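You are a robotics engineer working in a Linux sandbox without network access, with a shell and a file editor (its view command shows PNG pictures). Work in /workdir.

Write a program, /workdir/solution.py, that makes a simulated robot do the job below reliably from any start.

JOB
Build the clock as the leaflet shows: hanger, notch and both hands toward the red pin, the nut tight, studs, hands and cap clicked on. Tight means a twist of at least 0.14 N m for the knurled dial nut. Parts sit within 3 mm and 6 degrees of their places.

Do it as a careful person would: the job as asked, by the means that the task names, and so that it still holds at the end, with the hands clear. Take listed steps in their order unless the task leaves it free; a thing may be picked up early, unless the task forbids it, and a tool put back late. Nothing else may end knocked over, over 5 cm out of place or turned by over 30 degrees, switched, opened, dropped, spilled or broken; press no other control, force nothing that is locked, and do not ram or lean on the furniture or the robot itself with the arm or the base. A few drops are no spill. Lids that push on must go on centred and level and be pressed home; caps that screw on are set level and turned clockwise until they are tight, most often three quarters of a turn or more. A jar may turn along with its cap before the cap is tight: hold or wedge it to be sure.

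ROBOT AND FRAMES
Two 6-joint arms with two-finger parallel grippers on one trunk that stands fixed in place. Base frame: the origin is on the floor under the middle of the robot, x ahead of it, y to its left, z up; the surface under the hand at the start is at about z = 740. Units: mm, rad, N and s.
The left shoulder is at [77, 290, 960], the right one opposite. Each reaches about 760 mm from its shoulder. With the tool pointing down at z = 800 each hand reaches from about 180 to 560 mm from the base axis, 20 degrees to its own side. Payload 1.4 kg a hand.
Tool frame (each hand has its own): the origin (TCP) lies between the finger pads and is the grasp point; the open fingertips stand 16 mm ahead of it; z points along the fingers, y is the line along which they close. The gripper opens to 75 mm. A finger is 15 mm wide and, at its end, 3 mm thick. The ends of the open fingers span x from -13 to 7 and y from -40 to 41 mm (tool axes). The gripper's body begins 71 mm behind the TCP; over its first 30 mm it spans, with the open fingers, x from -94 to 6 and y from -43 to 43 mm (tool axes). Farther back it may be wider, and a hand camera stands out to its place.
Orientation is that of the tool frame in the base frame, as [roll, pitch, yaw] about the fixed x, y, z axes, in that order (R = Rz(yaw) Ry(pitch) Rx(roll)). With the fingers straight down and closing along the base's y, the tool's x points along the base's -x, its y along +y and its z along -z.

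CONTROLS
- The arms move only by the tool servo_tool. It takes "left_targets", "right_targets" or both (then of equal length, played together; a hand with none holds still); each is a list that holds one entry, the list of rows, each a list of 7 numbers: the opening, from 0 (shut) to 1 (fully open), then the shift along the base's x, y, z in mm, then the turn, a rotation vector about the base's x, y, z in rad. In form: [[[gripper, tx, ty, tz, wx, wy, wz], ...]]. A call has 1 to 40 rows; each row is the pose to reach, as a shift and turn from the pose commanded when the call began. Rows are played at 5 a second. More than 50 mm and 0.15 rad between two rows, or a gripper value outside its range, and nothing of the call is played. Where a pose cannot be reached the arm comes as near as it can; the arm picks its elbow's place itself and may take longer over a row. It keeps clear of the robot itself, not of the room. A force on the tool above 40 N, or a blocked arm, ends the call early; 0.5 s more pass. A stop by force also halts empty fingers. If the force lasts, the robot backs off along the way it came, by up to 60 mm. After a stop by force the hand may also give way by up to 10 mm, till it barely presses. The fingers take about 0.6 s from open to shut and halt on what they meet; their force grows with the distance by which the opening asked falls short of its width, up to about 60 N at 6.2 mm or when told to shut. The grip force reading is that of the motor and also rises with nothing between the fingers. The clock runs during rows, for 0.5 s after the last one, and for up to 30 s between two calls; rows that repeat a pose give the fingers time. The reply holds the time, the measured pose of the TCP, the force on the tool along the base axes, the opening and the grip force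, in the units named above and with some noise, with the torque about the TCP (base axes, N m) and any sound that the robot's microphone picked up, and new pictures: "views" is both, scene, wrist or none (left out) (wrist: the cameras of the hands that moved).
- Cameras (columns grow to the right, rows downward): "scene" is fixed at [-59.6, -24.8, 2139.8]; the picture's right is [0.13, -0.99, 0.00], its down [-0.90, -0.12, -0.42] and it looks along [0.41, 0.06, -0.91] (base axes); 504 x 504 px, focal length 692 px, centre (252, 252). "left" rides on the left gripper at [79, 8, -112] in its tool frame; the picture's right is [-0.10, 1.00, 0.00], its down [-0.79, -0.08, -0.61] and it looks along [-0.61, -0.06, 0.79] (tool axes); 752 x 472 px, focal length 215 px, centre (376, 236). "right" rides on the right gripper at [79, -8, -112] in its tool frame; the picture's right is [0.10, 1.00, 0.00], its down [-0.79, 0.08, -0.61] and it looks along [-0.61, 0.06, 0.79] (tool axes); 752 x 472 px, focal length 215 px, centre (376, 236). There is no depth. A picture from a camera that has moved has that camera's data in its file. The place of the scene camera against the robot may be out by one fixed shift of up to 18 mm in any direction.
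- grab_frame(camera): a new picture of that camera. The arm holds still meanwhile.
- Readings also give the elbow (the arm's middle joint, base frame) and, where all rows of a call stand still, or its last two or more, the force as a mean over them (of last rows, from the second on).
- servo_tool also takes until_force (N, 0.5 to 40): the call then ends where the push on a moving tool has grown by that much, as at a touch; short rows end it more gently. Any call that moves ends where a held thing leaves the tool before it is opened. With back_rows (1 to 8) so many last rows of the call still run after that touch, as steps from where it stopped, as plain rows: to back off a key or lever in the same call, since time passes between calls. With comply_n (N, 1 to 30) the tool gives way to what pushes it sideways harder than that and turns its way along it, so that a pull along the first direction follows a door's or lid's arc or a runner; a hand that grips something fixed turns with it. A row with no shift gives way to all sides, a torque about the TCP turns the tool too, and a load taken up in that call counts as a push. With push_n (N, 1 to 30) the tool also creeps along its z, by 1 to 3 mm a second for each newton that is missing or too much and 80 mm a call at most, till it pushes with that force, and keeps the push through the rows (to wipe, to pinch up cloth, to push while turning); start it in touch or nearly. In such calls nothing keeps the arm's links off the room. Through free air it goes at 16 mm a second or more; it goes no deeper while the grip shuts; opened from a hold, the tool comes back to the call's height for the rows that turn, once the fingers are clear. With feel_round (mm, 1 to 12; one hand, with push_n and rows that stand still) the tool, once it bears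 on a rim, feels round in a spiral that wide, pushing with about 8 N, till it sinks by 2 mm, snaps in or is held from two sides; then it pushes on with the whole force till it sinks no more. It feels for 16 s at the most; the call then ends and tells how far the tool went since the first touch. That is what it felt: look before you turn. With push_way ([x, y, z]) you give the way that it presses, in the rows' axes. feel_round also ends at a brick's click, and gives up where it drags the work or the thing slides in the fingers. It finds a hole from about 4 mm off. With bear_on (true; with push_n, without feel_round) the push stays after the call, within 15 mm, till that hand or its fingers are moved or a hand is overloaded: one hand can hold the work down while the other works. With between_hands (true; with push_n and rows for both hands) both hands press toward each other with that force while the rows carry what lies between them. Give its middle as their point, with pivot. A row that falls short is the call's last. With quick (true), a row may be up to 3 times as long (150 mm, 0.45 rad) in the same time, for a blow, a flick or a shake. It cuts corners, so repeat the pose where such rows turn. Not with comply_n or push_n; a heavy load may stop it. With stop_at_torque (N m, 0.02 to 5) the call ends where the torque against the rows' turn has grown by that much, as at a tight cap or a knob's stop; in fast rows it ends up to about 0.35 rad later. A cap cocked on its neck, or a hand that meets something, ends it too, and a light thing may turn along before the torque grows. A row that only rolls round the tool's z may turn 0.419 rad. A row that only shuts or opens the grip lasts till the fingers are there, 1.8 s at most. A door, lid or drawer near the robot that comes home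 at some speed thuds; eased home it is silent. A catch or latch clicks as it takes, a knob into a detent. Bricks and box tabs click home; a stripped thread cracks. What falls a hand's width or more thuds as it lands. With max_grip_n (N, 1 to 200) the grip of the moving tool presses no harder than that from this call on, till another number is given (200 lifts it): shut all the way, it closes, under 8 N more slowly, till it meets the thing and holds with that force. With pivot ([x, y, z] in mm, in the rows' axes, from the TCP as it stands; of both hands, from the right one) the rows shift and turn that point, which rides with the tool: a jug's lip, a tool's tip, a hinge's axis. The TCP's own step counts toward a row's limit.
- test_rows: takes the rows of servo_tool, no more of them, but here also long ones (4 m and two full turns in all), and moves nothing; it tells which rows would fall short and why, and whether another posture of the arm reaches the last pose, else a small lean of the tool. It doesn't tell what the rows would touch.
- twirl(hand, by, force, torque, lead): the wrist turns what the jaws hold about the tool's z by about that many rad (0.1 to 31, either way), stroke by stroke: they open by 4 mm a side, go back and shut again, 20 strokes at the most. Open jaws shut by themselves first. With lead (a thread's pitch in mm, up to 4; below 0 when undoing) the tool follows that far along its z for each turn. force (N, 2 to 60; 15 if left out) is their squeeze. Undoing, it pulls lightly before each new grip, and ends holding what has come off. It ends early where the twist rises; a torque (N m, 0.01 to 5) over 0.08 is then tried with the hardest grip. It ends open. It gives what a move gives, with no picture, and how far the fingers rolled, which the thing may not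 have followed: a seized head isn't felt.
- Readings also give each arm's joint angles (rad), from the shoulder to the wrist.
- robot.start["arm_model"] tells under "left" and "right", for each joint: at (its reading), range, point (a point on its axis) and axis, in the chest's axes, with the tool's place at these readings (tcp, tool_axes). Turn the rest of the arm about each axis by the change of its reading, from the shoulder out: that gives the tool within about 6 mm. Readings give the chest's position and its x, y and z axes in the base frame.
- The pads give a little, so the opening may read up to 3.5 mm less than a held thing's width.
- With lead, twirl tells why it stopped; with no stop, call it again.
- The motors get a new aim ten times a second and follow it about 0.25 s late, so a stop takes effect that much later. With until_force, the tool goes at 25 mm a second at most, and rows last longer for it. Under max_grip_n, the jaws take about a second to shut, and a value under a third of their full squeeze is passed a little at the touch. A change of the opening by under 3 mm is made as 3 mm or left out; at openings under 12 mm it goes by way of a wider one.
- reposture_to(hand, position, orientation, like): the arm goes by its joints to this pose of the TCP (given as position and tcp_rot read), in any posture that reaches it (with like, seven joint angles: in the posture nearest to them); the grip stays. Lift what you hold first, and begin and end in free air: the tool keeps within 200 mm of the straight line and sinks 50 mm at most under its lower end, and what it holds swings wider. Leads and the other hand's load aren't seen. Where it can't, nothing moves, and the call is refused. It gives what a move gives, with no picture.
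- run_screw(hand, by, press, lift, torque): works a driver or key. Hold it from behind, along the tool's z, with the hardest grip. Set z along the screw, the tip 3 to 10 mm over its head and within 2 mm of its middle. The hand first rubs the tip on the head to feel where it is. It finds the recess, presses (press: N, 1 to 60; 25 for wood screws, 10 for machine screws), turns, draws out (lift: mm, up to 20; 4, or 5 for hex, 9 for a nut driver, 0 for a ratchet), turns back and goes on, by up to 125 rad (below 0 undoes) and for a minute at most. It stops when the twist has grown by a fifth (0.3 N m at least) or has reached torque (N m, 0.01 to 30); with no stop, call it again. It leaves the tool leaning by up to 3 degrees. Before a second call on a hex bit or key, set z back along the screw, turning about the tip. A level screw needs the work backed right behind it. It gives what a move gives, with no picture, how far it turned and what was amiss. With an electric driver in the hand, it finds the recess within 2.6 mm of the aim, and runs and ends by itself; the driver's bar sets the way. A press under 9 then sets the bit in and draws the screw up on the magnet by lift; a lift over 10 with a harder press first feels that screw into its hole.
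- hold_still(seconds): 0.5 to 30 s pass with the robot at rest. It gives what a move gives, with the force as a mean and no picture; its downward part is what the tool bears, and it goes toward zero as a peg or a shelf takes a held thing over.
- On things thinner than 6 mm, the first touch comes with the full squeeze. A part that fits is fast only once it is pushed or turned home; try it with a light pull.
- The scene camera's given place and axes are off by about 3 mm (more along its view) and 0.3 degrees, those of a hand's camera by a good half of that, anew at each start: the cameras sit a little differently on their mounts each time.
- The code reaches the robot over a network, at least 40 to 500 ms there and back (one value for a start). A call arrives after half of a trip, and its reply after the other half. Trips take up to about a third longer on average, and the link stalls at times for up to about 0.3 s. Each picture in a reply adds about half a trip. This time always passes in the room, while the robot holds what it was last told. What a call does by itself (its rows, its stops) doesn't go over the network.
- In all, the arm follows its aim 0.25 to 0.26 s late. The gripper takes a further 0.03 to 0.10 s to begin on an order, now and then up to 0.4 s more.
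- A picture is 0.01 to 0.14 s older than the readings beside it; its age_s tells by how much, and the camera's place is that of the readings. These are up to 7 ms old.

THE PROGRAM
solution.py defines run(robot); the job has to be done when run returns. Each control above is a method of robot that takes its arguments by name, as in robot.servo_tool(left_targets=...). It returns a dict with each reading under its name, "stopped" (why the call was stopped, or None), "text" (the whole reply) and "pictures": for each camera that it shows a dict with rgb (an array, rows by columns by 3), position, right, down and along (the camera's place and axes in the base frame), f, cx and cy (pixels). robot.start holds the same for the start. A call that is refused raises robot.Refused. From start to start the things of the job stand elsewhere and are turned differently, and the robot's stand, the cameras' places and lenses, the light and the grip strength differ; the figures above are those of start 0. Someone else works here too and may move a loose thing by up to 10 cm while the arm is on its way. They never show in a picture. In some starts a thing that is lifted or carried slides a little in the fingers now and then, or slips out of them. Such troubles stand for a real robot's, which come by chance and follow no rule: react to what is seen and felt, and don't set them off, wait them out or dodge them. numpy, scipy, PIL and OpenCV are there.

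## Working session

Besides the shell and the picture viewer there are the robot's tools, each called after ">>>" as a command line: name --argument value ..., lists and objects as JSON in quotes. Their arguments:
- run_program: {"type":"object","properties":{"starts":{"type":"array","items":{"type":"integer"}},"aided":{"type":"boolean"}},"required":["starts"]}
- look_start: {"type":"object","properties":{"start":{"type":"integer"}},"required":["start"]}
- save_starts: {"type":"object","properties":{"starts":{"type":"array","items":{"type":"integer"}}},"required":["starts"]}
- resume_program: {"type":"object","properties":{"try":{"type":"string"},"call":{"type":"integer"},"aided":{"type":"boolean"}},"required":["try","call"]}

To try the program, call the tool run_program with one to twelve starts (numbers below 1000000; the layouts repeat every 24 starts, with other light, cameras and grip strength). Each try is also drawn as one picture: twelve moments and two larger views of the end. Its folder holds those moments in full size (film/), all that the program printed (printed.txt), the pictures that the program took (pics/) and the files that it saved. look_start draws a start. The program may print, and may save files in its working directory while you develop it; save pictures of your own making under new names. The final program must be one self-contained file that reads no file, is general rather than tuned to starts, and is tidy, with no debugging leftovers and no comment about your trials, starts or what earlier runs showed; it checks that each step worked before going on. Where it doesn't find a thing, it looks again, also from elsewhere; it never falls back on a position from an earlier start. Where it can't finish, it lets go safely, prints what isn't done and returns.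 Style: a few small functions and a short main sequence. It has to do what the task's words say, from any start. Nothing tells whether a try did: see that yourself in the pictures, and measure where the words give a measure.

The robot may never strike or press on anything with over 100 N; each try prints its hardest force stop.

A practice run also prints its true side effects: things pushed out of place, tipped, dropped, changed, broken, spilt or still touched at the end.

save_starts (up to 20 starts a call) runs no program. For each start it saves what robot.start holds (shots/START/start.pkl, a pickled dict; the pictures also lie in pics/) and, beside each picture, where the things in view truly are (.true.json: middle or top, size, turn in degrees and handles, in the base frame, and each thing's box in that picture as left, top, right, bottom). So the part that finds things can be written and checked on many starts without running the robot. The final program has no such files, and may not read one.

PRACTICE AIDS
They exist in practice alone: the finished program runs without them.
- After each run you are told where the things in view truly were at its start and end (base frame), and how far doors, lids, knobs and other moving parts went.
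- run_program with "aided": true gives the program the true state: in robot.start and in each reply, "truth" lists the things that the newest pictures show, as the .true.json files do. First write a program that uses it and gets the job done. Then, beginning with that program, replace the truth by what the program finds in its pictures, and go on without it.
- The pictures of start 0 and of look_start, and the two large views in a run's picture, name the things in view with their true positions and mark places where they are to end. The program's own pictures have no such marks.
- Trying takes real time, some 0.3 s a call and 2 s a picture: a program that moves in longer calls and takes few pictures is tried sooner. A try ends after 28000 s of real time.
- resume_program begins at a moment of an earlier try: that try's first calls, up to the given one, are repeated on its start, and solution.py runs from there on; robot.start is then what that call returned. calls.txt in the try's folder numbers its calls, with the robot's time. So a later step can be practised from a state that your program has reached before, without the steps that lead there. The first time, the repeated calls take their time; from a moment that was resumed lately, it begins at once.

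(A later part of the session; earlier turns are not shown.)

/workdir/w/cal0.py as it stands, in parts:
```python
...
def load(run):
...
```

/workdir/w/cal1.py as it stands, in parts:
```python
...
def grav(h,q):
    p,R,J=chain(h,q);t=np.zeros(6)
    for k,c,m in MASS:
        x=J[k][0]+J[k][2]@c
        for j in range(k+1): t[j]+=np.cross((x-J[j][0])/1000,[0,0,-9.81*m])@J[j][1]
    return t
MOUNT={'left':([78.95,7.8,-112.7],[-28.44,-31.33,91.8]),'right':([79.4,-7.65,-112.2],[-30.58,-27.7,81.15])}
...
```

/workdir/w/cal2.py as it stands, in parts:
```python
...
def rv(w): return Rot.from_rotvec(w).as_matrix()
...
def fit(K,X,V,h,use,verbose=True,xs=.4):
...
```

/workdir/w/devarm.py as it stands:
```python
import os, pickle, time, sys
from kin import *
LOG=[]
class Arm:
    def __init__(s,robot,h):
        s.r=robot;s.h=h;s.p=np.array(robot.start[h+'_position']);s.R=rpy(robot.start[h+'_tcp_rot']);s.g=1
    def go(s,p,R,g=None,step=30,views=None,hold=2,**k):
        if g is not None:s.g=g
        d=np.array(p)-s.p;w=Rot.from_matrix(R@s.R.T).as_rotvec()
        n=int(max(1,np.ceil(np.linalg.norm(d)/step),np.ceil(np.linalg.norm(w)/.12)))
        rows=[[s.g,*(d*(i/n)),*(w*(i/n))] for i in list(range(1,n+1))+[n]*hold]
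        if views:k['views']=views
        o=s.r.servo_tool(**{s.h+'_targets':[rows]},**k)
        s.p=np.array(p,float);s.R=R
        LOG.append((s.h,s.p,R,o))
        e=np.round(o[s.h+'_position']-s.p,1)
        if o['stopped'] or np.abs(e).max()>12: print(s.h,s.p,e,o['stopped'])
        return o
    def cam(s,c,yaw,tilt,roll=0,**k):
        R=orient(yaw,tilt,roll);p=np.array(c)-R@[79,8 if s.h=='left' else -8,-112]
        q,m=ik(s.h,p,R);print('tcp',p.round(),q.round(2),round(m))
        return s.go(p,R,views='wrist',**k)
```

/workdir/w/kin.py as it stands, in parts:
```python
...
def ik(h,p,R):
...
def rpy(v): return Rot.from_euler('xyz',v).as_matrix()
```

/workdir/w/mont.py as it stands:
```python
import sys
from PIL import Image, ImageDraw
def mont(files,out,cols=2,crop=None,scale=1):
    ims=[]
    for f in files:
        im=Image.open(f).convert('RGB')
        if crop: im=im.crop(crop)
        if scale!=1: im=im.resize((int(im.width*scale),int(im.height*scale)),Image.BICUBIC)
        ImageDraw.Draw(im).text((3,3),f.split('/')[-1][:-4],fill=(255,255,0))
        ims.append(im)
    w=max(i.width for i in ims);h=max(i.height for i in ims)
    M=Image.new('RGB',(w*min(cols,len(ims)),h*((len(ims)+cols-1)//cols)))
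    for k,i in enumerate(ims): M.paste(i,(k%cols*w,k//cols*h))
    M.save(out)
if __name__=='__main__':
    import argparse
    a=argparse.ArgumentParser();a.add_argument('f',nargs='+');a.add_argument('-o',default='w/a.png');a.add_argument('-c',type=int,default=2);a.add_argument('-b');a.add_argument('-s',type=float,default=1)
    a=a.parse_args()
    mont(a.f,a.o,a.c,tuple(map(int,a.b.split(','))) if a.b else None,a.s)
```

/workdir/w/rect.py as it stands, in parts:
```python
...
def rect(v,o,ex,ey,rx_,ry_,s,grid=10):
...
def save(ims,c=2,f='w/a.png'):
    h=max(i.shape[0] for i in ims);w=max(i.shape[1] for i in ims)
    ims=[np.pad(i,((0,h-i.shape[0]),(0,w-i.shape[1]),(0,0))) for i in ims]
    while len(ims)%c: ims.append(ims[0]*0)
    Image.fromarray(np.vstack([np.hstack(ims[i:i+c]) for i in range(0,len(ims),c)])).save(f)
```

View /workdir/w/a.png

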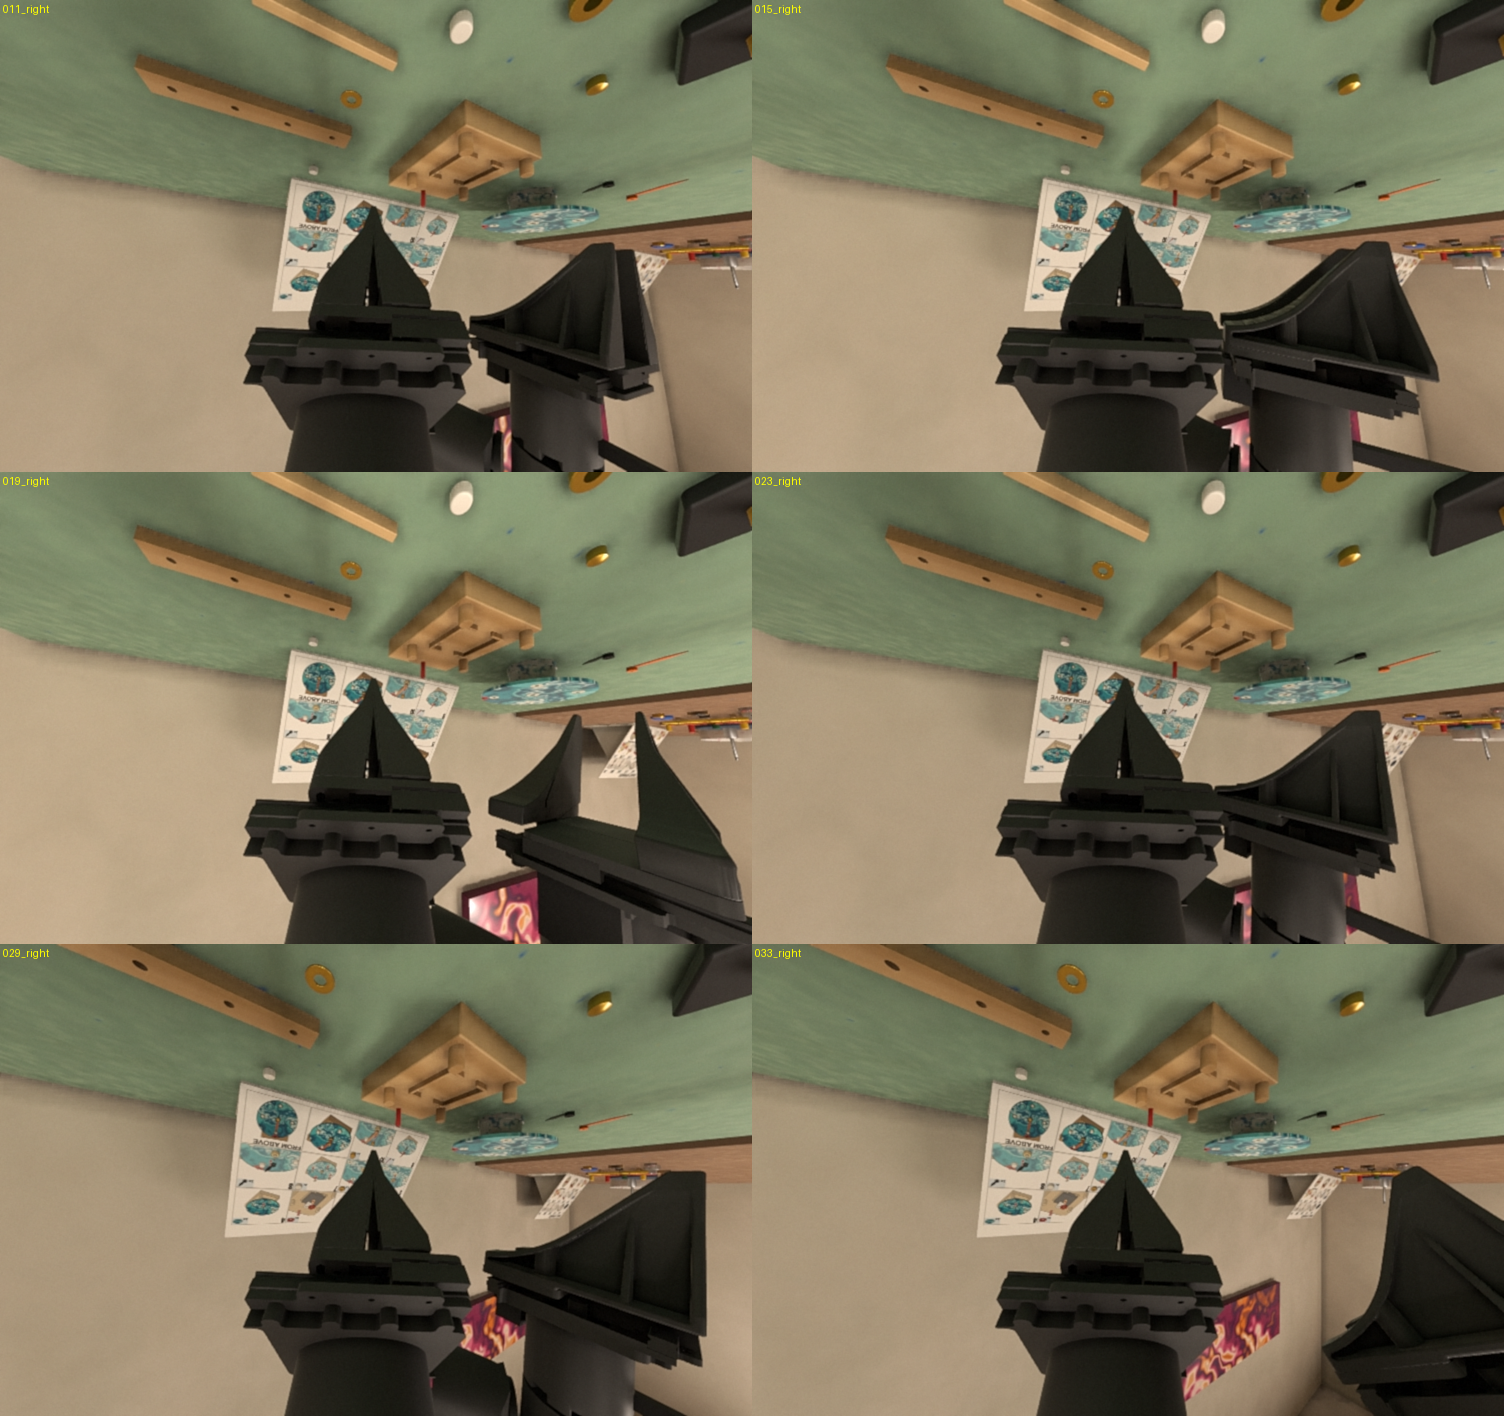

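View /workdir/start0/pics/000_scene.png

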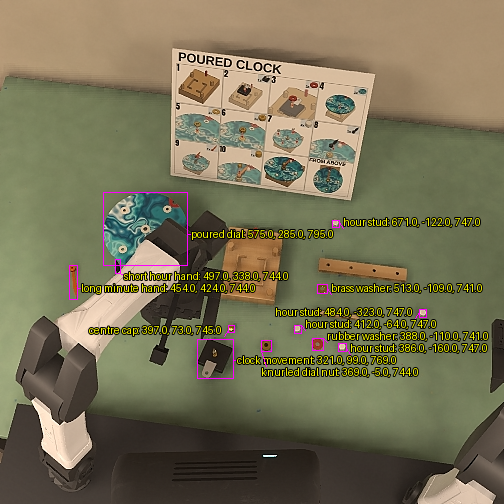

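```bash
cd /workdir; P=runs/009_start0/pics; python3 w/mont.py $P/001_left.png $P/002_left.png $P/003_left.png $P/005_left.png $P/006_left.png -c 2 -b 226,170,526,360 -s 3; cat runs/009_start0/calls.txt | head -40; cat w/geo0.py w/rect.py
```

```text
1 2.1 s servo_tool
2 4.6 s servo_tool
3 7.0 s servo_tool
4 9.5 s servo_tool
5 11.9 s servo_tool
6 15.2 s servo_tool
7 17.6 s servo_tool
8 19.5 s servo_tool
9 19.8 s grab_frame
10 21.3 s hold_still
11 24.0 s servo_tool
12 24.4 s grab_frame
13 25.9 s hold_still
14 28.8 s servo_tool
15 29.1 s grab_frame
16 30.6 s hold_still
17 34.3 s servo_tool
18 34.7 s grab_frame
19 36.2 s hold_still
20 38.1 s servo_tool
21 39.8 s servo_tool
22 41.8 s servo_tool
23 42.2 s grab_frame
24 43.7 s hold_still
25 46.1 s servo_tool
26 46.5 s grab_frame
27 48.0 s hold_still
28 50.5 s servo_tool
29 53.8 s servo_tool
30 57.0 s servo_tool
31 59.3 s servo_tool
32 60.9 s servo_tool
33 62.6 s servo_tool
34 64.3 s servo_tool
35 66.0 s servo_tool
36 67.6 s servo_tool
37 69.3 s servo_tool
38 70.9 s servo_tool
39 72.6 s servo_tool
40 74.3 s servo_tool
import sys;sys.path.insert(0,'w')
from cal2 import *
import cal0
K,X,V=pickle.load(open('w/cal0.pkl','rb'))
# add close-ups (landmarks as at start)
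om=cal0.marks
def mk(t): return K,X
cal0.marks=mk
V4=cal0.load('004_start0')[2];V7=cal0.load('007_start0')[2]
for i,v in enumerate(V4):v['name']=f'4_{i}'
for i,v in enumerate(V7):v['name']=f'7_{i}'
for i,v in enumerate(V):v['name']=f'6_{i}'
V=V+V4[:9]+V7[:8]+V7[10:13]+V7[13:15]
for v in V:
    v['m']=[m for m in v['m'] if K[m[1]]!='hole' or abs(X[m[1]][0]-575)<1]
out=[]
for h in('left','right'):
    f=fit(K,X,V,h,['off','mp','mr','base','baser','g','dq'],True,xs=.4)
    d=f['d'];mp=np.array(MOUNT[h][0]);mR=Rot.from_rotvec(MOUNT[h][1],degrees=True).as_matrix()
    for v in V:
        if v['h']!=h: continue
        q=v['q']+d['off']+d['g']*grav(h,v['q'])+d['dq']*np.tanh(v['dq']/.02)
        p,R=fk(h,q);B=rv([*d['baser'],0]);o=np.array([60,300. if h=='left' else -300.,960]);p=B@(p-o)+o+d['base'];R=B@R
        Rc,pc=R@mR@rv(d['mr']),p+R@(mp+d['mp'])
        if len(v['m'])>=2:
            j=[m[1] for m in v['m']];uv=np.array([m[0] for m in v['m']])
            x=least_squares(lambda x:np.r_[(proj(Rc@rv(x[:3]*.002),pc+x[3:]*.8,(X+f['dX'])[j])-uv).ravel()/.3,x],np.zeros(6),loss='soft_l1').x
            Rc,pc=Rc@rv(x[:3]*.002),pc+x[3:]*.8
        out.append(dict(name=v['name'],h=h,R=Rc,p=pc,rgb=v['rgb'],n=len(v['m']),op=v['op'],tp=p,tR=R))
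pickle.dump(out,open('w/views0.pkl','wb'))
print([(v['name'],v['n'],v['p'].round()) for v in out if v['name'][0]!='6'])
import sys;sys.path.insert(0,'w')
from cal0 import *
from PIL import Image
VS={v['name']:v for v in pickle.load(open('w/views0.pkl','rb'))}
def rect(v,o,ex,ey,rx_,ry_,s,grid=10):
    a=np.arange(rx_[0],rx_[1],1/s);b=np.arange(ry_[1],ry_[0],-1/s)
    A,B=np.meshgrid(a,b);P=np.array(o)+A[...,None]*np.array(ex)+B[...,None]*np.array(ey)
    uv=proj(v['R'],v['p'],P).astype('f4');im=cv2.remap(v['rgb'],uv[...,0],uv[...,1],cv2.INTER_CUBIC)
    ov=im.copy()
    for g in np.arange(np.ceil(rx_[0]/grid)*grid,rx_[1],grid):
        x=int(round((g-rx_[0])*s));cv2.line(ov,(x,0),(x,im.shape[0]),(255,255,255),1)
    for g in np.arange(np.ceil(ry_[0]/grid)*grid,ry_[1],grid):
        y=int(round((ry_[1]-g)*s));cv2.line(ov,(0,y),(im.shape[1],y),(255,255,255),1)
    im=cv2.addWeighted(im,.8,ov,.2,0)
    for g in np.arange(np.ceil(rx_[0]/grid/2)*grid*2,rx_[1],grid*2): cv2.putText(im,'%g'%g,(int((g-rx_[0])*s),im.shape[0]-3),0,.4,(255,255,0))
    for g in np.arange(np.ceil(ry_[0]/grid/2)*grid*2,ry_[1],grid*2): cv2.putText(im,'%g'%g,(0,int((ry_[1]-g)*s)),0,.4,(255,255,0))
    cv2.putText(im,v['name'],(40,12),0,.45,(0,255,255))
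    return im
def save(ims,c=2,f='w/a.png'):
    h=max(i.shape[0] for i in ims);w=max(i.shape[1] for i in ims)
    ims=[np.pad(i,((0,h-i.shape[0]),(0,w-i.shape[1]),(0,0))) for i in ims]
    while len(ims)%c: ims.append(ims[0]*0)
    Image.fromarray(np.vstack([np.hstack(ims[i:i+c]) for i in range(0,len(ims),c)])).save(f)
```

View /workdir/w/a.png

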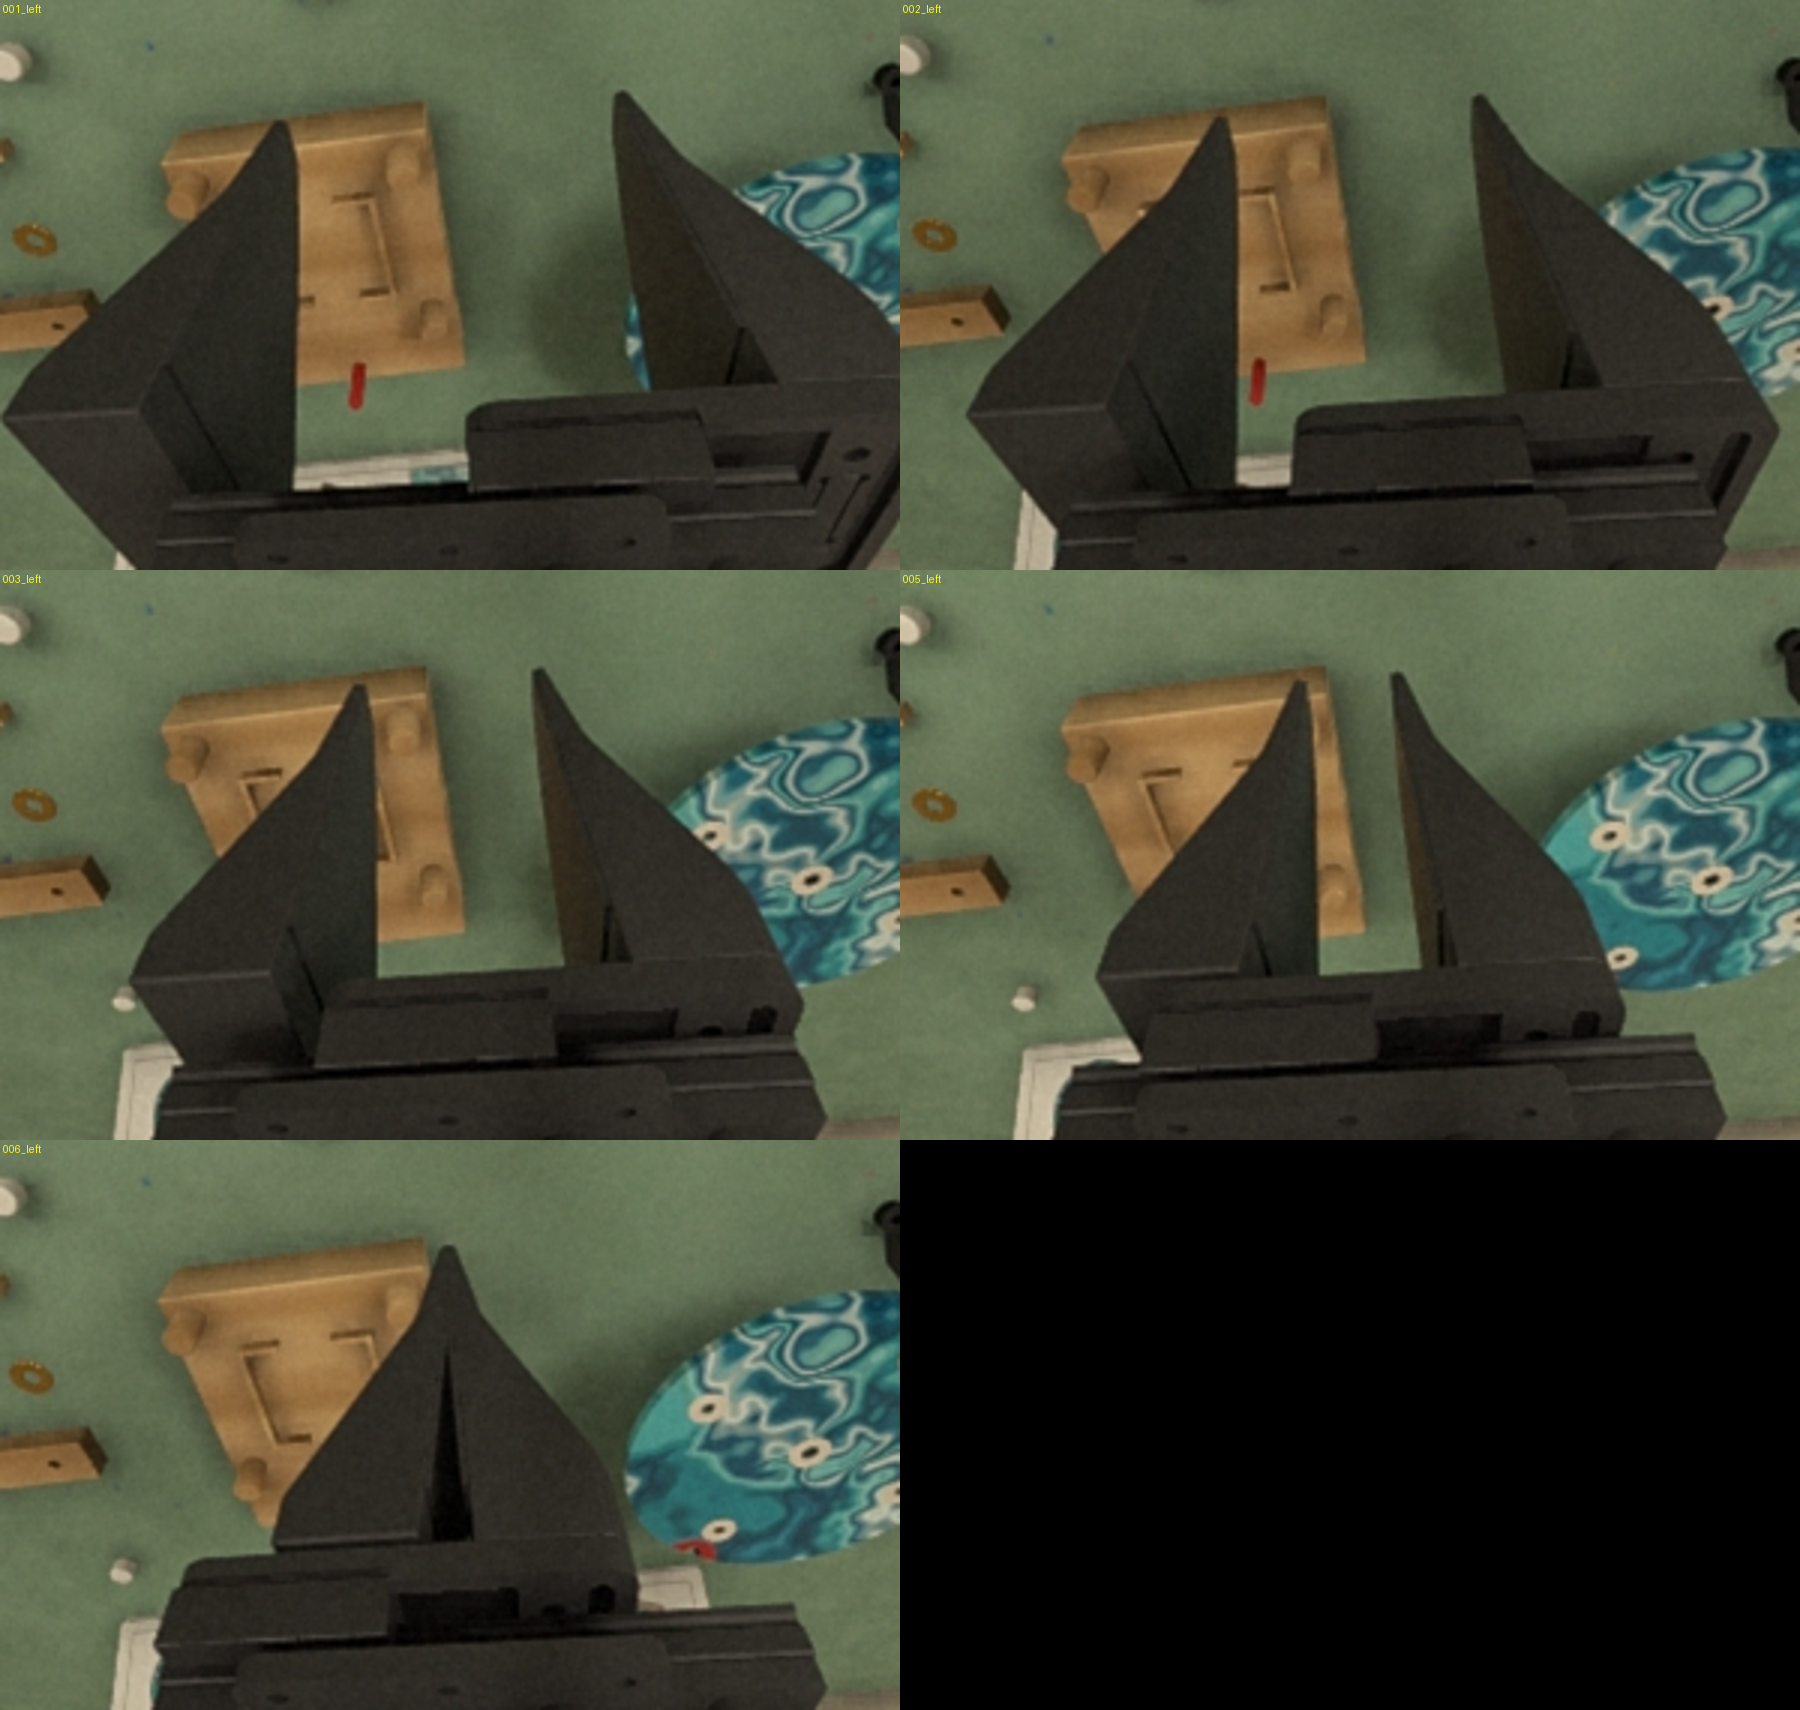

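```bash
cd /workdir; cat > w/fing0.py <<'E'
import sys;sys.path.insert(0,'w')
from cal2 import *
from rect import rect,save
K,X,V=pickle.load(open('w/cal0.pkl','rb'))
for v in V: v['m']=[m for m in v['m'] if K[m[1]]!='hole' or abs(X[m[1]][0]-575)<1]
D={h:fit(K,X,V,h,['off','mp','mr','base','baser','g'],True)['d'] for h in('left','right')}
pickle.dump(D,open('w/D0.pkl','wb'))
def true(h,o):
    d=D[h];q=ik(h,np.array(o[h+'_position']),rpy(o[h+'_tcp_rot']))[0]
    q=q+d['off']+d['g']*grav(h,q)
    p,R=fk(h,q);B=rv([*d['baser'],0]);b=np.array([60,300. if h=='left' else -300.,960]);p=B@(p-b)+b+d['base'];R=B@R
    mp=np.array(MOUNT[h][0]);mR=Rot.from_rotvec(MOUNT[h][1],degrees=True).as_matrix()
    return p,R,p+R@(mp+d['mp']),R@mR@rv(d['mr'])
st,L=pickle.load(open('runs/009_start0/log.pkl','rb'))
ims=[]
for i,(h,p,R,o) in enumerate(L):
    if h=='right' and o.get('pictures') and 'right' in o['pictures'] and 7<i<22:
        p,R,_,_=true('left',o);_,_,pc,Rc=true('right',o)
        c=R.T@(pc-p);print(i,'cam in left tool',c,o['left_opening'])
        v=dict(R=Rc,p=pc,rgb=o['pictures']['right']['rgb'],name=str(i))
        s=np.sign(c[1])
        ims.append(rect(v,p+R[:,1]*s*(o['left_opening']/2+1),R[:,0],-R[:,2],(-110,100),(-30,130),3.5))
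save(ims,2)
o=L[-2][3];p,R,pc,Rc=true('right',o);print('touch',p,pc,np.degrees(np.arccos(-R[2,2])))
E
python3 w/fing0.py
```

```text
left ['off', 'mp', 'mr', 'base', 'baser', 'g'] cost 123 median 0.38 p90 1.02
     off [-0.71 -0.53  0.48  2.45  1.24  0.61] mp [-0.14  1.14 -1.02] mr [ 0.2  -0.07 -0.07] base [15.16 -1.14 -1.66] baser [ 0.1  -0.89] g [0.   0.08 0.1  0.33 0.8  0.  ]
right ['off', 'mp', 'mr', 'base', 'baser', 'g'] cost 219 median 0.54 p90 1.51
     off [-0.21 -0.11  1.25  2.39  1.33  1.12] mp [0.54 2.09 0.61] mr [-0.04  0.09  0.04] base [10.9  -4.08 -2.42] baser [ 0.04 -0.78] g [-0.    0.07 -0.24  0.87  1.09 -0.  ]
8 cam in left tool [  68.25 -221.47  -22.29] 30.0
10 cam in left tool [-106.17 -208.64  -26.14] 30.0
12 cam in left tool [-232.52  -34.89  -29.25] 30.0
14 cam in left tool [ -11.9  -233.55  -27.18] 30.0
16 cam in left tool [  35.65 -279.72  -17.82] 30.0
18 cam in left tool [  -1.2  -220.16  -16.43] 30.0
20 cam in left tool [ -10.85 -223.23  -18.69] 30.0
touch [ 560.8  -416.6   758.49] [ 426.27 -390.    750.22] 57.78536528551941
```

View /workdir/w/a.png

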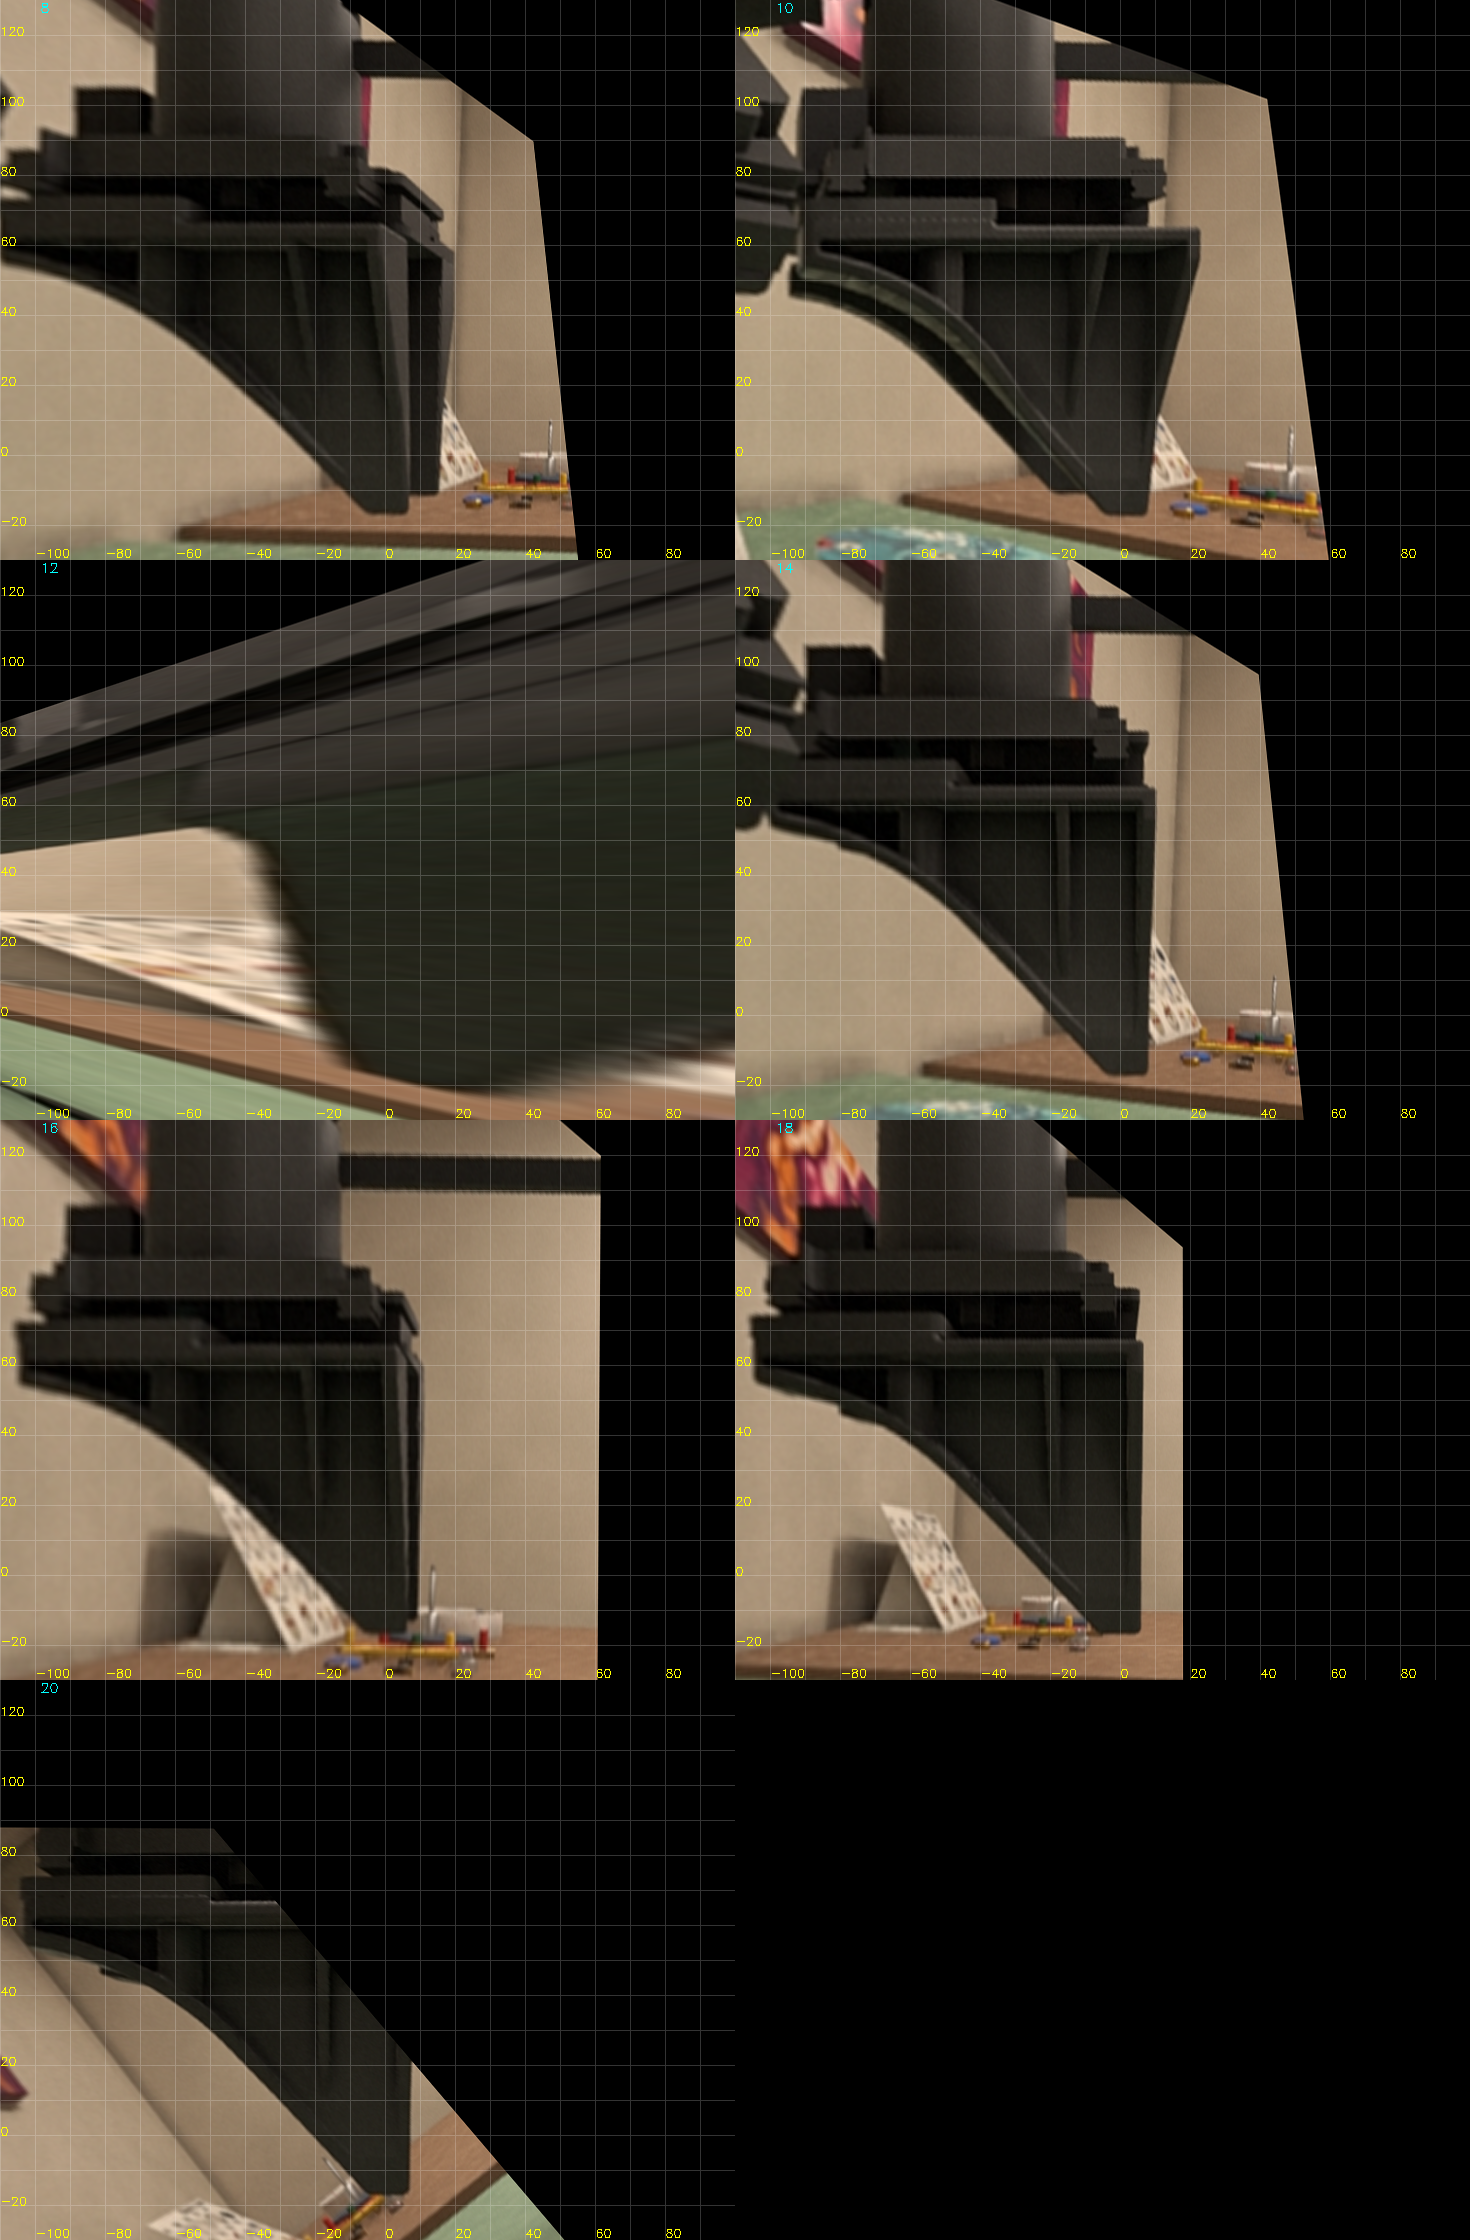

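```bash
cd /workdir
cat runs/008_start0/solution.py; head -c 5000 runs/008_start0/printed.txt; python3 - <<'E'
import pickle
st,L=pickle.load(open('/workdir/runs/007_start0/log.pkl','rb'))
for l in L:
    if l[3]['stopped']: print(l[3]['text'],l[3]['stopped'])
print(L[0][3]['text']);print({k:v for k,v in L[0][3]['pictures'][L[0][0]].items() if k!='rgb'})
print(L[0][3].keys())
E
```

```text
import sys
sys.path.insert(0,'/workdir/w')
from devarm import *
def run(robot):
    L=Arm(robot,'left')
    p,R=np.array([480,150,870.]),orient(-20,25)
    L.go(p,R,g=0,hold=4)
    q=ik('left',p,R)[0]
    for s in [1]*12+[-1]*24+[1]*12:
        q=q+s*.002*np.array([1,1.5,1.5,1.5,1,1])
        L.go(*fk('left',q),hold=1)
    L.go([380,300,870],orient(0,25))
    L.go([380,300,780],orient(0,25),step=10)
    for k in range(30):
        o=L.go([380,300,777-3*k],orient(0,25),hold=3,views='wrist' if k in(4,10,29) else None)
        if o['stopped'] or o['left_force'][2]>28: break
    L.go([380,300,800],orient(0,25),step=10)
    pickle.dump((robot.start,LOG),open('log.pkl','wb'))
left [380. 300. 747.] [ 1.1  0.2 12.6] None
left [380. 300. 744.] [ 1.   0.4 15. ] None
left [380. 300. 741.] [ 1.   0.2 17.9] None
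left [380. 300. 738.] [ 1.  -0.1 20.5] None
left [380. 300. 735.] [ 1.1  0.  23.1] None
time: 41.2
left_position: [306.1, 365.4, 937.0]
left_tcp_rot: [-3.084, 0.012, 2.829]
left_force: [1.5, -0.1, 0.3]
left_torque: [-0.04, 0.04, -0.02]
left_opening: 75.0
left_finger_force: 0.0
left_joint angles: [-0.209, 0.108, 0.0, 1.881, 1.169, 1.515, -0.522]
left_elbow: [108.0, 310.1, 1221.9]
right_position: [479.7, -48.0, 765.8]
right_tcp_rot: [-3.113, 0.604, -2.66]
right_force: [0.8, 0.4, 0.0]
right_torque: [-0.02, 0.01, -0.03]
right_opening: 75.0
right_finger_force: 0.1
right_joint angles: [0.56, 0.747, 0.0, 1.778, 0.014, 1.642, 0.065]
right_elbow: [228.8, -194.0, 1154.1]
right joints allow a turn about the tool's z of: [1.92, -2.094]
chest position: [-0.0, -0.0, 960.0]
chest axes: [[1.0, 0.0, 0.0], [0.0, 1.0, 0.0], [0.0, 0.0, 1.0]]
stops so far: 1, the hardest at 40 N
stopped in row 4 (right hand): the force on the tool passed its limit at 40 N (the readings are from after the stop); the commanded pose is now the measured one stopped in row 4 (right hand): the force on the tool passed its limit at 40 N (the readings are from after the stop); the commanded pose is now the measured one
time: 50.5
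left_position: [306.3, 364.9, 937.0]
left_tcp_rot: [-3.084, 0.012, 2.829]
left_force: [0.6, 0.6, 0.4]
left_torque: [-0.01, -0.01, 0.0]
left_opening: 75.0
left_finger_force: 0.0
left_joint angles: [-0.209, 0.108, 0.0, 1.881, 1.169, 1.515, -0.522]
left_elbow: [108.0, 310.1, 1221.9]
right_position: [445.4, 31.6, 824.8]
right_tcp_rot: [2.503, 0.231, -2.833]
right_force: [2.1, 0.7, -0.4]
right_torque: [0.02, 0.22, 0.01]
right_opening: 75.0
right_finger_force: 0.0
right_joint angles: [0.515, 0.906, 0.0, 1.264, 0.604, 0.993, 0.239]
right_elbow: [258.0, -188.0, 1122.9]
right joints allow a turn about the tool's z of: [1.92, -2.269]
chest position: [-0.1, -0.3, 960.1]
chest axes: [[1.0, -0.0003, 0.0], [0.0003, 1.0, 0.0], [0.0, 0.0, 1.0]]
stops so far: 2, the hardest at 40 N
stopped in row 3 (right hand): the force on the tool passed its limit at 40 N (the readings are from after the stop); the commanded pose is now the measured one stopped in row 3 (right hand): the force on the tool passed its limit at 40 N (the readings are from after the stop); the commanded pose is now the measured one
time: 2.1
left_position: [361.3, 102.3, 849.1]
left_tcp_rot: [-3.138, 0.002, 2.623]
left_force: [-3.7, 3.3, -0.4]
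left_mean force: [-3.2, 2.04, -0.65]
left_torque: [-0.04, -0.05, -0.04]
left_opening: 75.0
left_finger_force: 0.1
left_joint angles: [0.572, 0.595, 0.0, 1.578, 0.969, 1.567, 0.054]
left_elbow: [201.0, 208.9, 1179.1]
right_position: [275.1, -442.7, 977.0]
right_tcp_rot: [-3.124, -0.005, 3.14]
right_force: [-0.7, -0.6, 0.4]
right_mean force: [0.5, -0.13, 0.19]
right_torque: [-0.01, 0.0, -0.02]
right_opening: 75.0
right_finger_force: 0.1
right_joint angles: [-0.492, 0.086, 0.0, 1.749, 1.304, 1.59, -0.492]
right_elbow: [98.0, -319.9, 1222.9]
left joints allow a turn about the tool's z of: [2.094, -2.094]
chest position: [-0.0, -0.0, 960.0]
chest axes: [[1.0, 0.0, 0.0], [0.0, 1.0, 0.0], [0.0, 0.0, 1.0]]
{'position': array([296.5, 148.6, 961.7]), 'right': array([ 0.5758,  0.8176, -0.0028]), 'down': array([ 0.6473, -0.4538,  0.6124]), 'along': array([ 0.4995, -0.3545, -0.7905]), 'f': 215.2, 'cx': 376.0, 'cy': 236.0, 'age_s': 0.026}
dict_keys(['stopped', 'text', 'time', 'left_position', 'left_tcp_rot', 'left_force', 'left_mean force', 'left_torque', 'left_opening', 'left_finger_force', 'left_joint angles', 'left_elbow', 'right_position', 'right_tcp_rot', 'right_force', 'right_mean force', 'right_torque', 'right_opening', 'right_finger_force', 'right_joint angles', 'right_elbow', "left joints allow a turn about the tool's z of", 'chest position', 'chest axes', 'truth', 'pictures'])
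```

```bash
cd /workdir; cat > w/t6.py <<'E'
import sys;sys.path.insert(0,'w')
from cal0 import *
st,L=pickle.load(open('runs/008_start0/log.pkl','rb'))
q0=None
for h,p,R,o in L[:50]:
    q=ik(h,np.array(o[h+'_position']),rpy(o[h+'_tcp_rot']))[0];qc=ik(h,p,R)[0]
    if q0 is None:q0=q
    print(((q-q0)*1e3).round(1),((qc-q)*1e3).round(1),o['chest position'],o['chest axes'][0])
E
python3 w/t6.py
```

```text
[0. 0. 0. 0. 0. 0.] [  1.8   9.2 -17.    4.5  -4.7   6.6] [-0.0, -0.0, 960.0] [1.0, 0.0, 0.0]
[ 3.7  2.   0.6 -5.7 -1.5  3.3] [  0.2  10.2 -14.7  13.2  -1.1   5.3] [-0.0, -0.0, 960.0] [1.0, 0.0, 0.0]
[ 3.5  7.1 -4.1  2.  -1.   8.7] [ 2.3  8.1 -6.9  8.5  0.3  2. ] [-0.0, -0.0, 960.0] [1.0, 0.0, 0.0]
[ 4.3  9.4 -0.1  2.6  0.6  7.6] [ 3.5  8.8 -7.9 10.8  0.7  5. ] [-0.0, -0.0, 960.0] [1.0, 0.0, 0.0]
[ 4.5 16.8 -0.7 12.8  0.8  9.7] [ 5.3  4.4 -4.4  3.7  2.5  4.9] [-0.0, -0.0, 960.0] [1.0, 0.0, 0.0]
[10.5 17.8  7.2 14.9  0.7 15.2] [ 1.4  6.4 -9.3  4.6  4.7  1.4] [-0.0, -0.0, 960.0] [1.0, 0.0, 0.0]
[10.2 22.4  3.3 23.1  4.5 15.9] [ 3.6  4.8 -2.4 -0.6  2.8  2.7] [-0.0, -0.0, 960.0] [1.0, 0.0, 0.0]
[13.2 22.3  5.6 24.9  4.2 16.9] [ 2.7  7.9 -1.6  0.6  5.1  3.8] [-0.0, -0.0, 960.0] [1.0, 0.0, 0.0]
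[14.7 24.1 10.8 23.9 10.  20.2] [ 3.2  9.2 -3.8  4.6  1.3  2.5] [-0.0, -0.0, 960.0] [1.0, 0.0, 0.0]
[17.4 24.7 19.2 25.8  9.6 21.9] [ 2.4 11.5 -9.2  5.7  3.7  2.8] [-0.0, -0.0, 960.0] [1.0, 0.0, 0.0]
[20.9 28.4 19.  29.2  9.6 25.1] [ 1.  10.8 -6.1  5.3  5.7  1.5] [-0.0, -0.0, 960.0] [1.0, 0.0, 0.0]
[21.9 36.3 23.3 25.9 16.1 24.3] [ 2.   5.9 -7.3 11.6  1.2  4.3] [-0.0, -0.0, 960.0] [1.0, 0.0, 0.0]
[25.8 38.4 30.  27.  15.4 30. ] [  0.    6.8 -11.   13.5   3.9   0.6] [-0.0, -0.0, 960.0] [1.0, 0.0, 0.0]
[24.3 38.4 26.9 30.  15.9 28.6] [ -0.4   3.8 -11.    7.5   1.4   0.1] [-0.0, -0.0, 960.0] [1.0, 0.0, 0.0]
[22.9 37.3 25.5 27.6 15.6 26.2] [ -1.    1.9 -12.6   6.9  -0.3   0.4] [-0.0, -0.0, 960.0] [1.0, 0.0, 0.0]
[21.6 38.2 13.8 33.5 15.9 25. ] [-1.8 -2.  -3.8 -2.  -2.6 -0.4] [-0.0, -0.0, 960.0] [1.0, 0.0, 0.0]
[19.2 37.4 11.  31.1 15.9 24.6] [-1.4 -4.1 -4.  -2.6 -4.6 -1.9] [-0.0, -0.0, 960.0] [1.0, 0.0, 0.0]
[17.5 31.2 15.2 18.1 14.1 22.8] [ -1.7  -1.  -11.3   7.4  -4.8  -2.2] [-0.0, -0.0, 960.0] [1.0, 0.0, 0.0]
[15.1 29.5 13.1 20.  13.  20.6] [ -1.3  -2.3 -12.1   2.5  -5.6  -2. ] [-0.0, -0.0, 960.0] [1.0, 0.0, 0.0]
[14.  25.   8.3 15.4 10.1 19.4] [ -2.1  -0.8 -10.4   4.1  -4.8  -2.8] [-0.0, -0.0, 960.0] [1.0, 0.0, 0.0]
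[13.  25.2 -1.2 17.9  2.1 16.6] [-3.2 -3.9 -3.9 -1.4  1.2 -2. ] [-0.0, -0.0, 960.0] [1.0, 0.0, 0.0]
[10.7 24.5 -7.2 14.6  2.3 18.1] [-2.8 -6.2 -0.8 -1.1 -1.  -5.5] [-0.0, -0.0, 960.0] [1.0, 0.0, 0.0]
[  8.2  21.8 -15.8  12.9   2.   15.8] [-2.4 -6.6  4.8 -2.4 -2.7 -5.1] [-0.0, -0.0, 960.0] [1.0, 0.0, 0.0]
[  5.7  18.7 -13.1   8.4   1.   13.4] [-1.8 -6.5 -0.9 -0.9 -3.7 -4.8] [-0.0, -0.0, 960.0] [1.0, 0.0, 0.0]
[  6.   19.6 -18.6   9.9  -4.1  13.7] [ -4.1 -10.4   1.5  -5.4  -0.5  -7. ] [-0.0, -0.0, 960.0] [1.0, 0.0, 0.0]
[  2.8  12.7 -17.8   0.1  -5.   10.7] [-3.  -6.5 -2.3  1.4 -1.7 -6.1] [-0.0, -0.0, 960.0] [1.0, 0.0, 0.0]
[  1.   12.2 -25.4   3.2  -9.    8.1] [-3.1 -9.   2.3 -4.7  0.3 -5.5] [-0.0, -0.0, 960.0] [1.0, 0.0, 0.0]
[ -1.8   7.  -27.5  -7.5  -9.6   2.9] [-2.4 -6.8  1.5  3.  -1.1 -2.3] [-0.0, -0.0, 960.0] [1.0, 0.0, 0.0]
[ -1.9   7.1 -28.6  -6.5 -11.4   4.6] [-4.3 -9.9 -0.5 -1.  -1.2 -6. ] [-0.0, -0.0, 960.0] [1.0, 0.0, 0.0]
[ -3.8   3.1 -32.6 -12.5 -11.2   2. ] [-4.4 -8.9  0.5  2.  -3.5 -5.3] [-0.0, -0.0, 960.0] [1.0, 0.0, 0.0]
[ -7.4   1.1 -36.2 -11.  -14.6  -4.8] [-2.7 -9.9  1.2 -2.5 -2.  -0.6] [-0.0, -0.0, 960.0] [1.0, 0.0, 0.0]
[ -9.4  -5.3 -38.5 -17.3 -17.6  -6.5] [-2.8 -6.4  0.4  0.8 -1.  -0.9] [-0.0, -0.0, 960.0] [1.0, 0.0, 0.0]
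[ -9.7  -7.3 -36.7 -21.1 -19.5  -6.8] [-4.4 -7.5 -4.3  1.6 -1.2 -2.6] [-0.0, -0.0, 960.0] [1.0, 0.0, 0.0]
[-14.7 -14.6 -34.7 -27.9 -17.9 -11. ] [-1.5 -3.2 -9.4  5.4 -4.7 -0.3] [-0.0, -0.0, 960.0] [1.0, 0.0, 0.0]
[-15.4 -18.2 -44.9 -28.1 -21.4  -8.1] [-2.8 -2.6 -2.2  2.6 -3.2 -5.3] [-0.0, -0.0, 960.0] [1.0, 0.0, 0.0]
[-17.5 -17.  -47.  -27.3 -23.3 -13.4] [-2.6 -6.8 -3.  -1.2 -3.3 -1.9] [-0.0, -0.0, 960.0] [1.0, 0.0, 0.0]
[-20.5 -21.2 -50.2 -33.1 -23.6 -17.6] [-1.7 -5.6 -2.8  1.6 -5.1  0.2] [-0.0, -0.0, 960.0] [1.0, 0.0, 0.0]
[-20.2 -22.5 -47.9 -33.1 -23.8 -15.6] [ 0.  -1.3 -2.2  4.6 -2.9  0.2] [-0.0, -0.0, 960.0] [1.0, 0.0, 0.0]
[-16.8 -21.1 -45.  -26.4 -26.2 -15.4] [-1.4  0.3 -2.   0.9  1.5  2. ] [-0.0, -0.0, 960.0] [1.0, 0.0, 0.0]
[-16.6 -21.1 -44.3 -27.  -20.8 -14.3] [ 0.4  3.3  0.2  4.5 -1.9  2.9] [-0.0, -0.0, 960.0] [1.0, 0.0, 0.0]
[-14.3 -21.8 -40.7 -23.8 -22.  -12.4] [ 0.1  7.  -0.3  4.3  1.4  3. ] [-0.0, -0.0, 960.0] [1.0, 0.0, 0.0]
[-13.9 -18.7 -39.4 -15.3 -22.9 -11.2] [ 1.7  6.9  1.3 -1.2  4.2  3.9] [-0.0, -0.0, 960.0] [1.0, 0.0, 0.0]
[-13.4 -15.1 -37.5 -13.7 -20.7 -10. ] [3.3 6.3 2.4 0.2 4.  4.7] [-0.0, -0.0, 960.0] [1.0, 0.0, 0.0]
[-11.8 -11.8 -35.  -10.4 -16.5  -6.9] [ 3.7  6.   3.  -0.1  1.8  3.5] [-0.0, -0.0, 960.0] [1.0, 0.0, 0.0]
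[ -7.8 -11.6 -22.8 -12.6 -18.5  -5.1] [ 1.6  8.9 -6.2  5.1  5.8  3.8] [-0.0, -0.0, 960.0] [1.0, 0.0, 0.0]
[ -8.4  -8.  -22.6  -9.5 -13.1  -3.9] [ 4.2  8.2 -3.5  5.   2.5  4.5] [-0.0, -0.0, 960.0] [1.0, 0.0, 0.0]
[ -3.7  -3.6 -17.5  -8.9  -8.7   1.2] [ 1.6  6.8 -5.5  7.4  0.1  1.5] [-0.0, -0.0, 960.0] [1.0, 0.0, 0.0]
[ -2.1  -4.  -15.7  -8.2  -9.    1.7] [ 1.9 10.2 -4.3  9.7  2.3  2.9] [-0.0, -0.0, 960.0] [1.0, 0.0, 0.0]
[ -1.3   4.6 -19.2   7.5  -8.8   3.4] [ 3.1  4.6  2.1 -3.   4.1  3.2] [-0.0, -0.0, 960.0] [1.0, 0.0, 0.0]
[ 348.3 -434.8  560.5 -125.7   -1.7    3.7] [-3.9 -0.6  6.  -8.8 -0.2 -3. ] [-0.0, -0.0, 960.0] [1.0, 0.0, 0.0]
```

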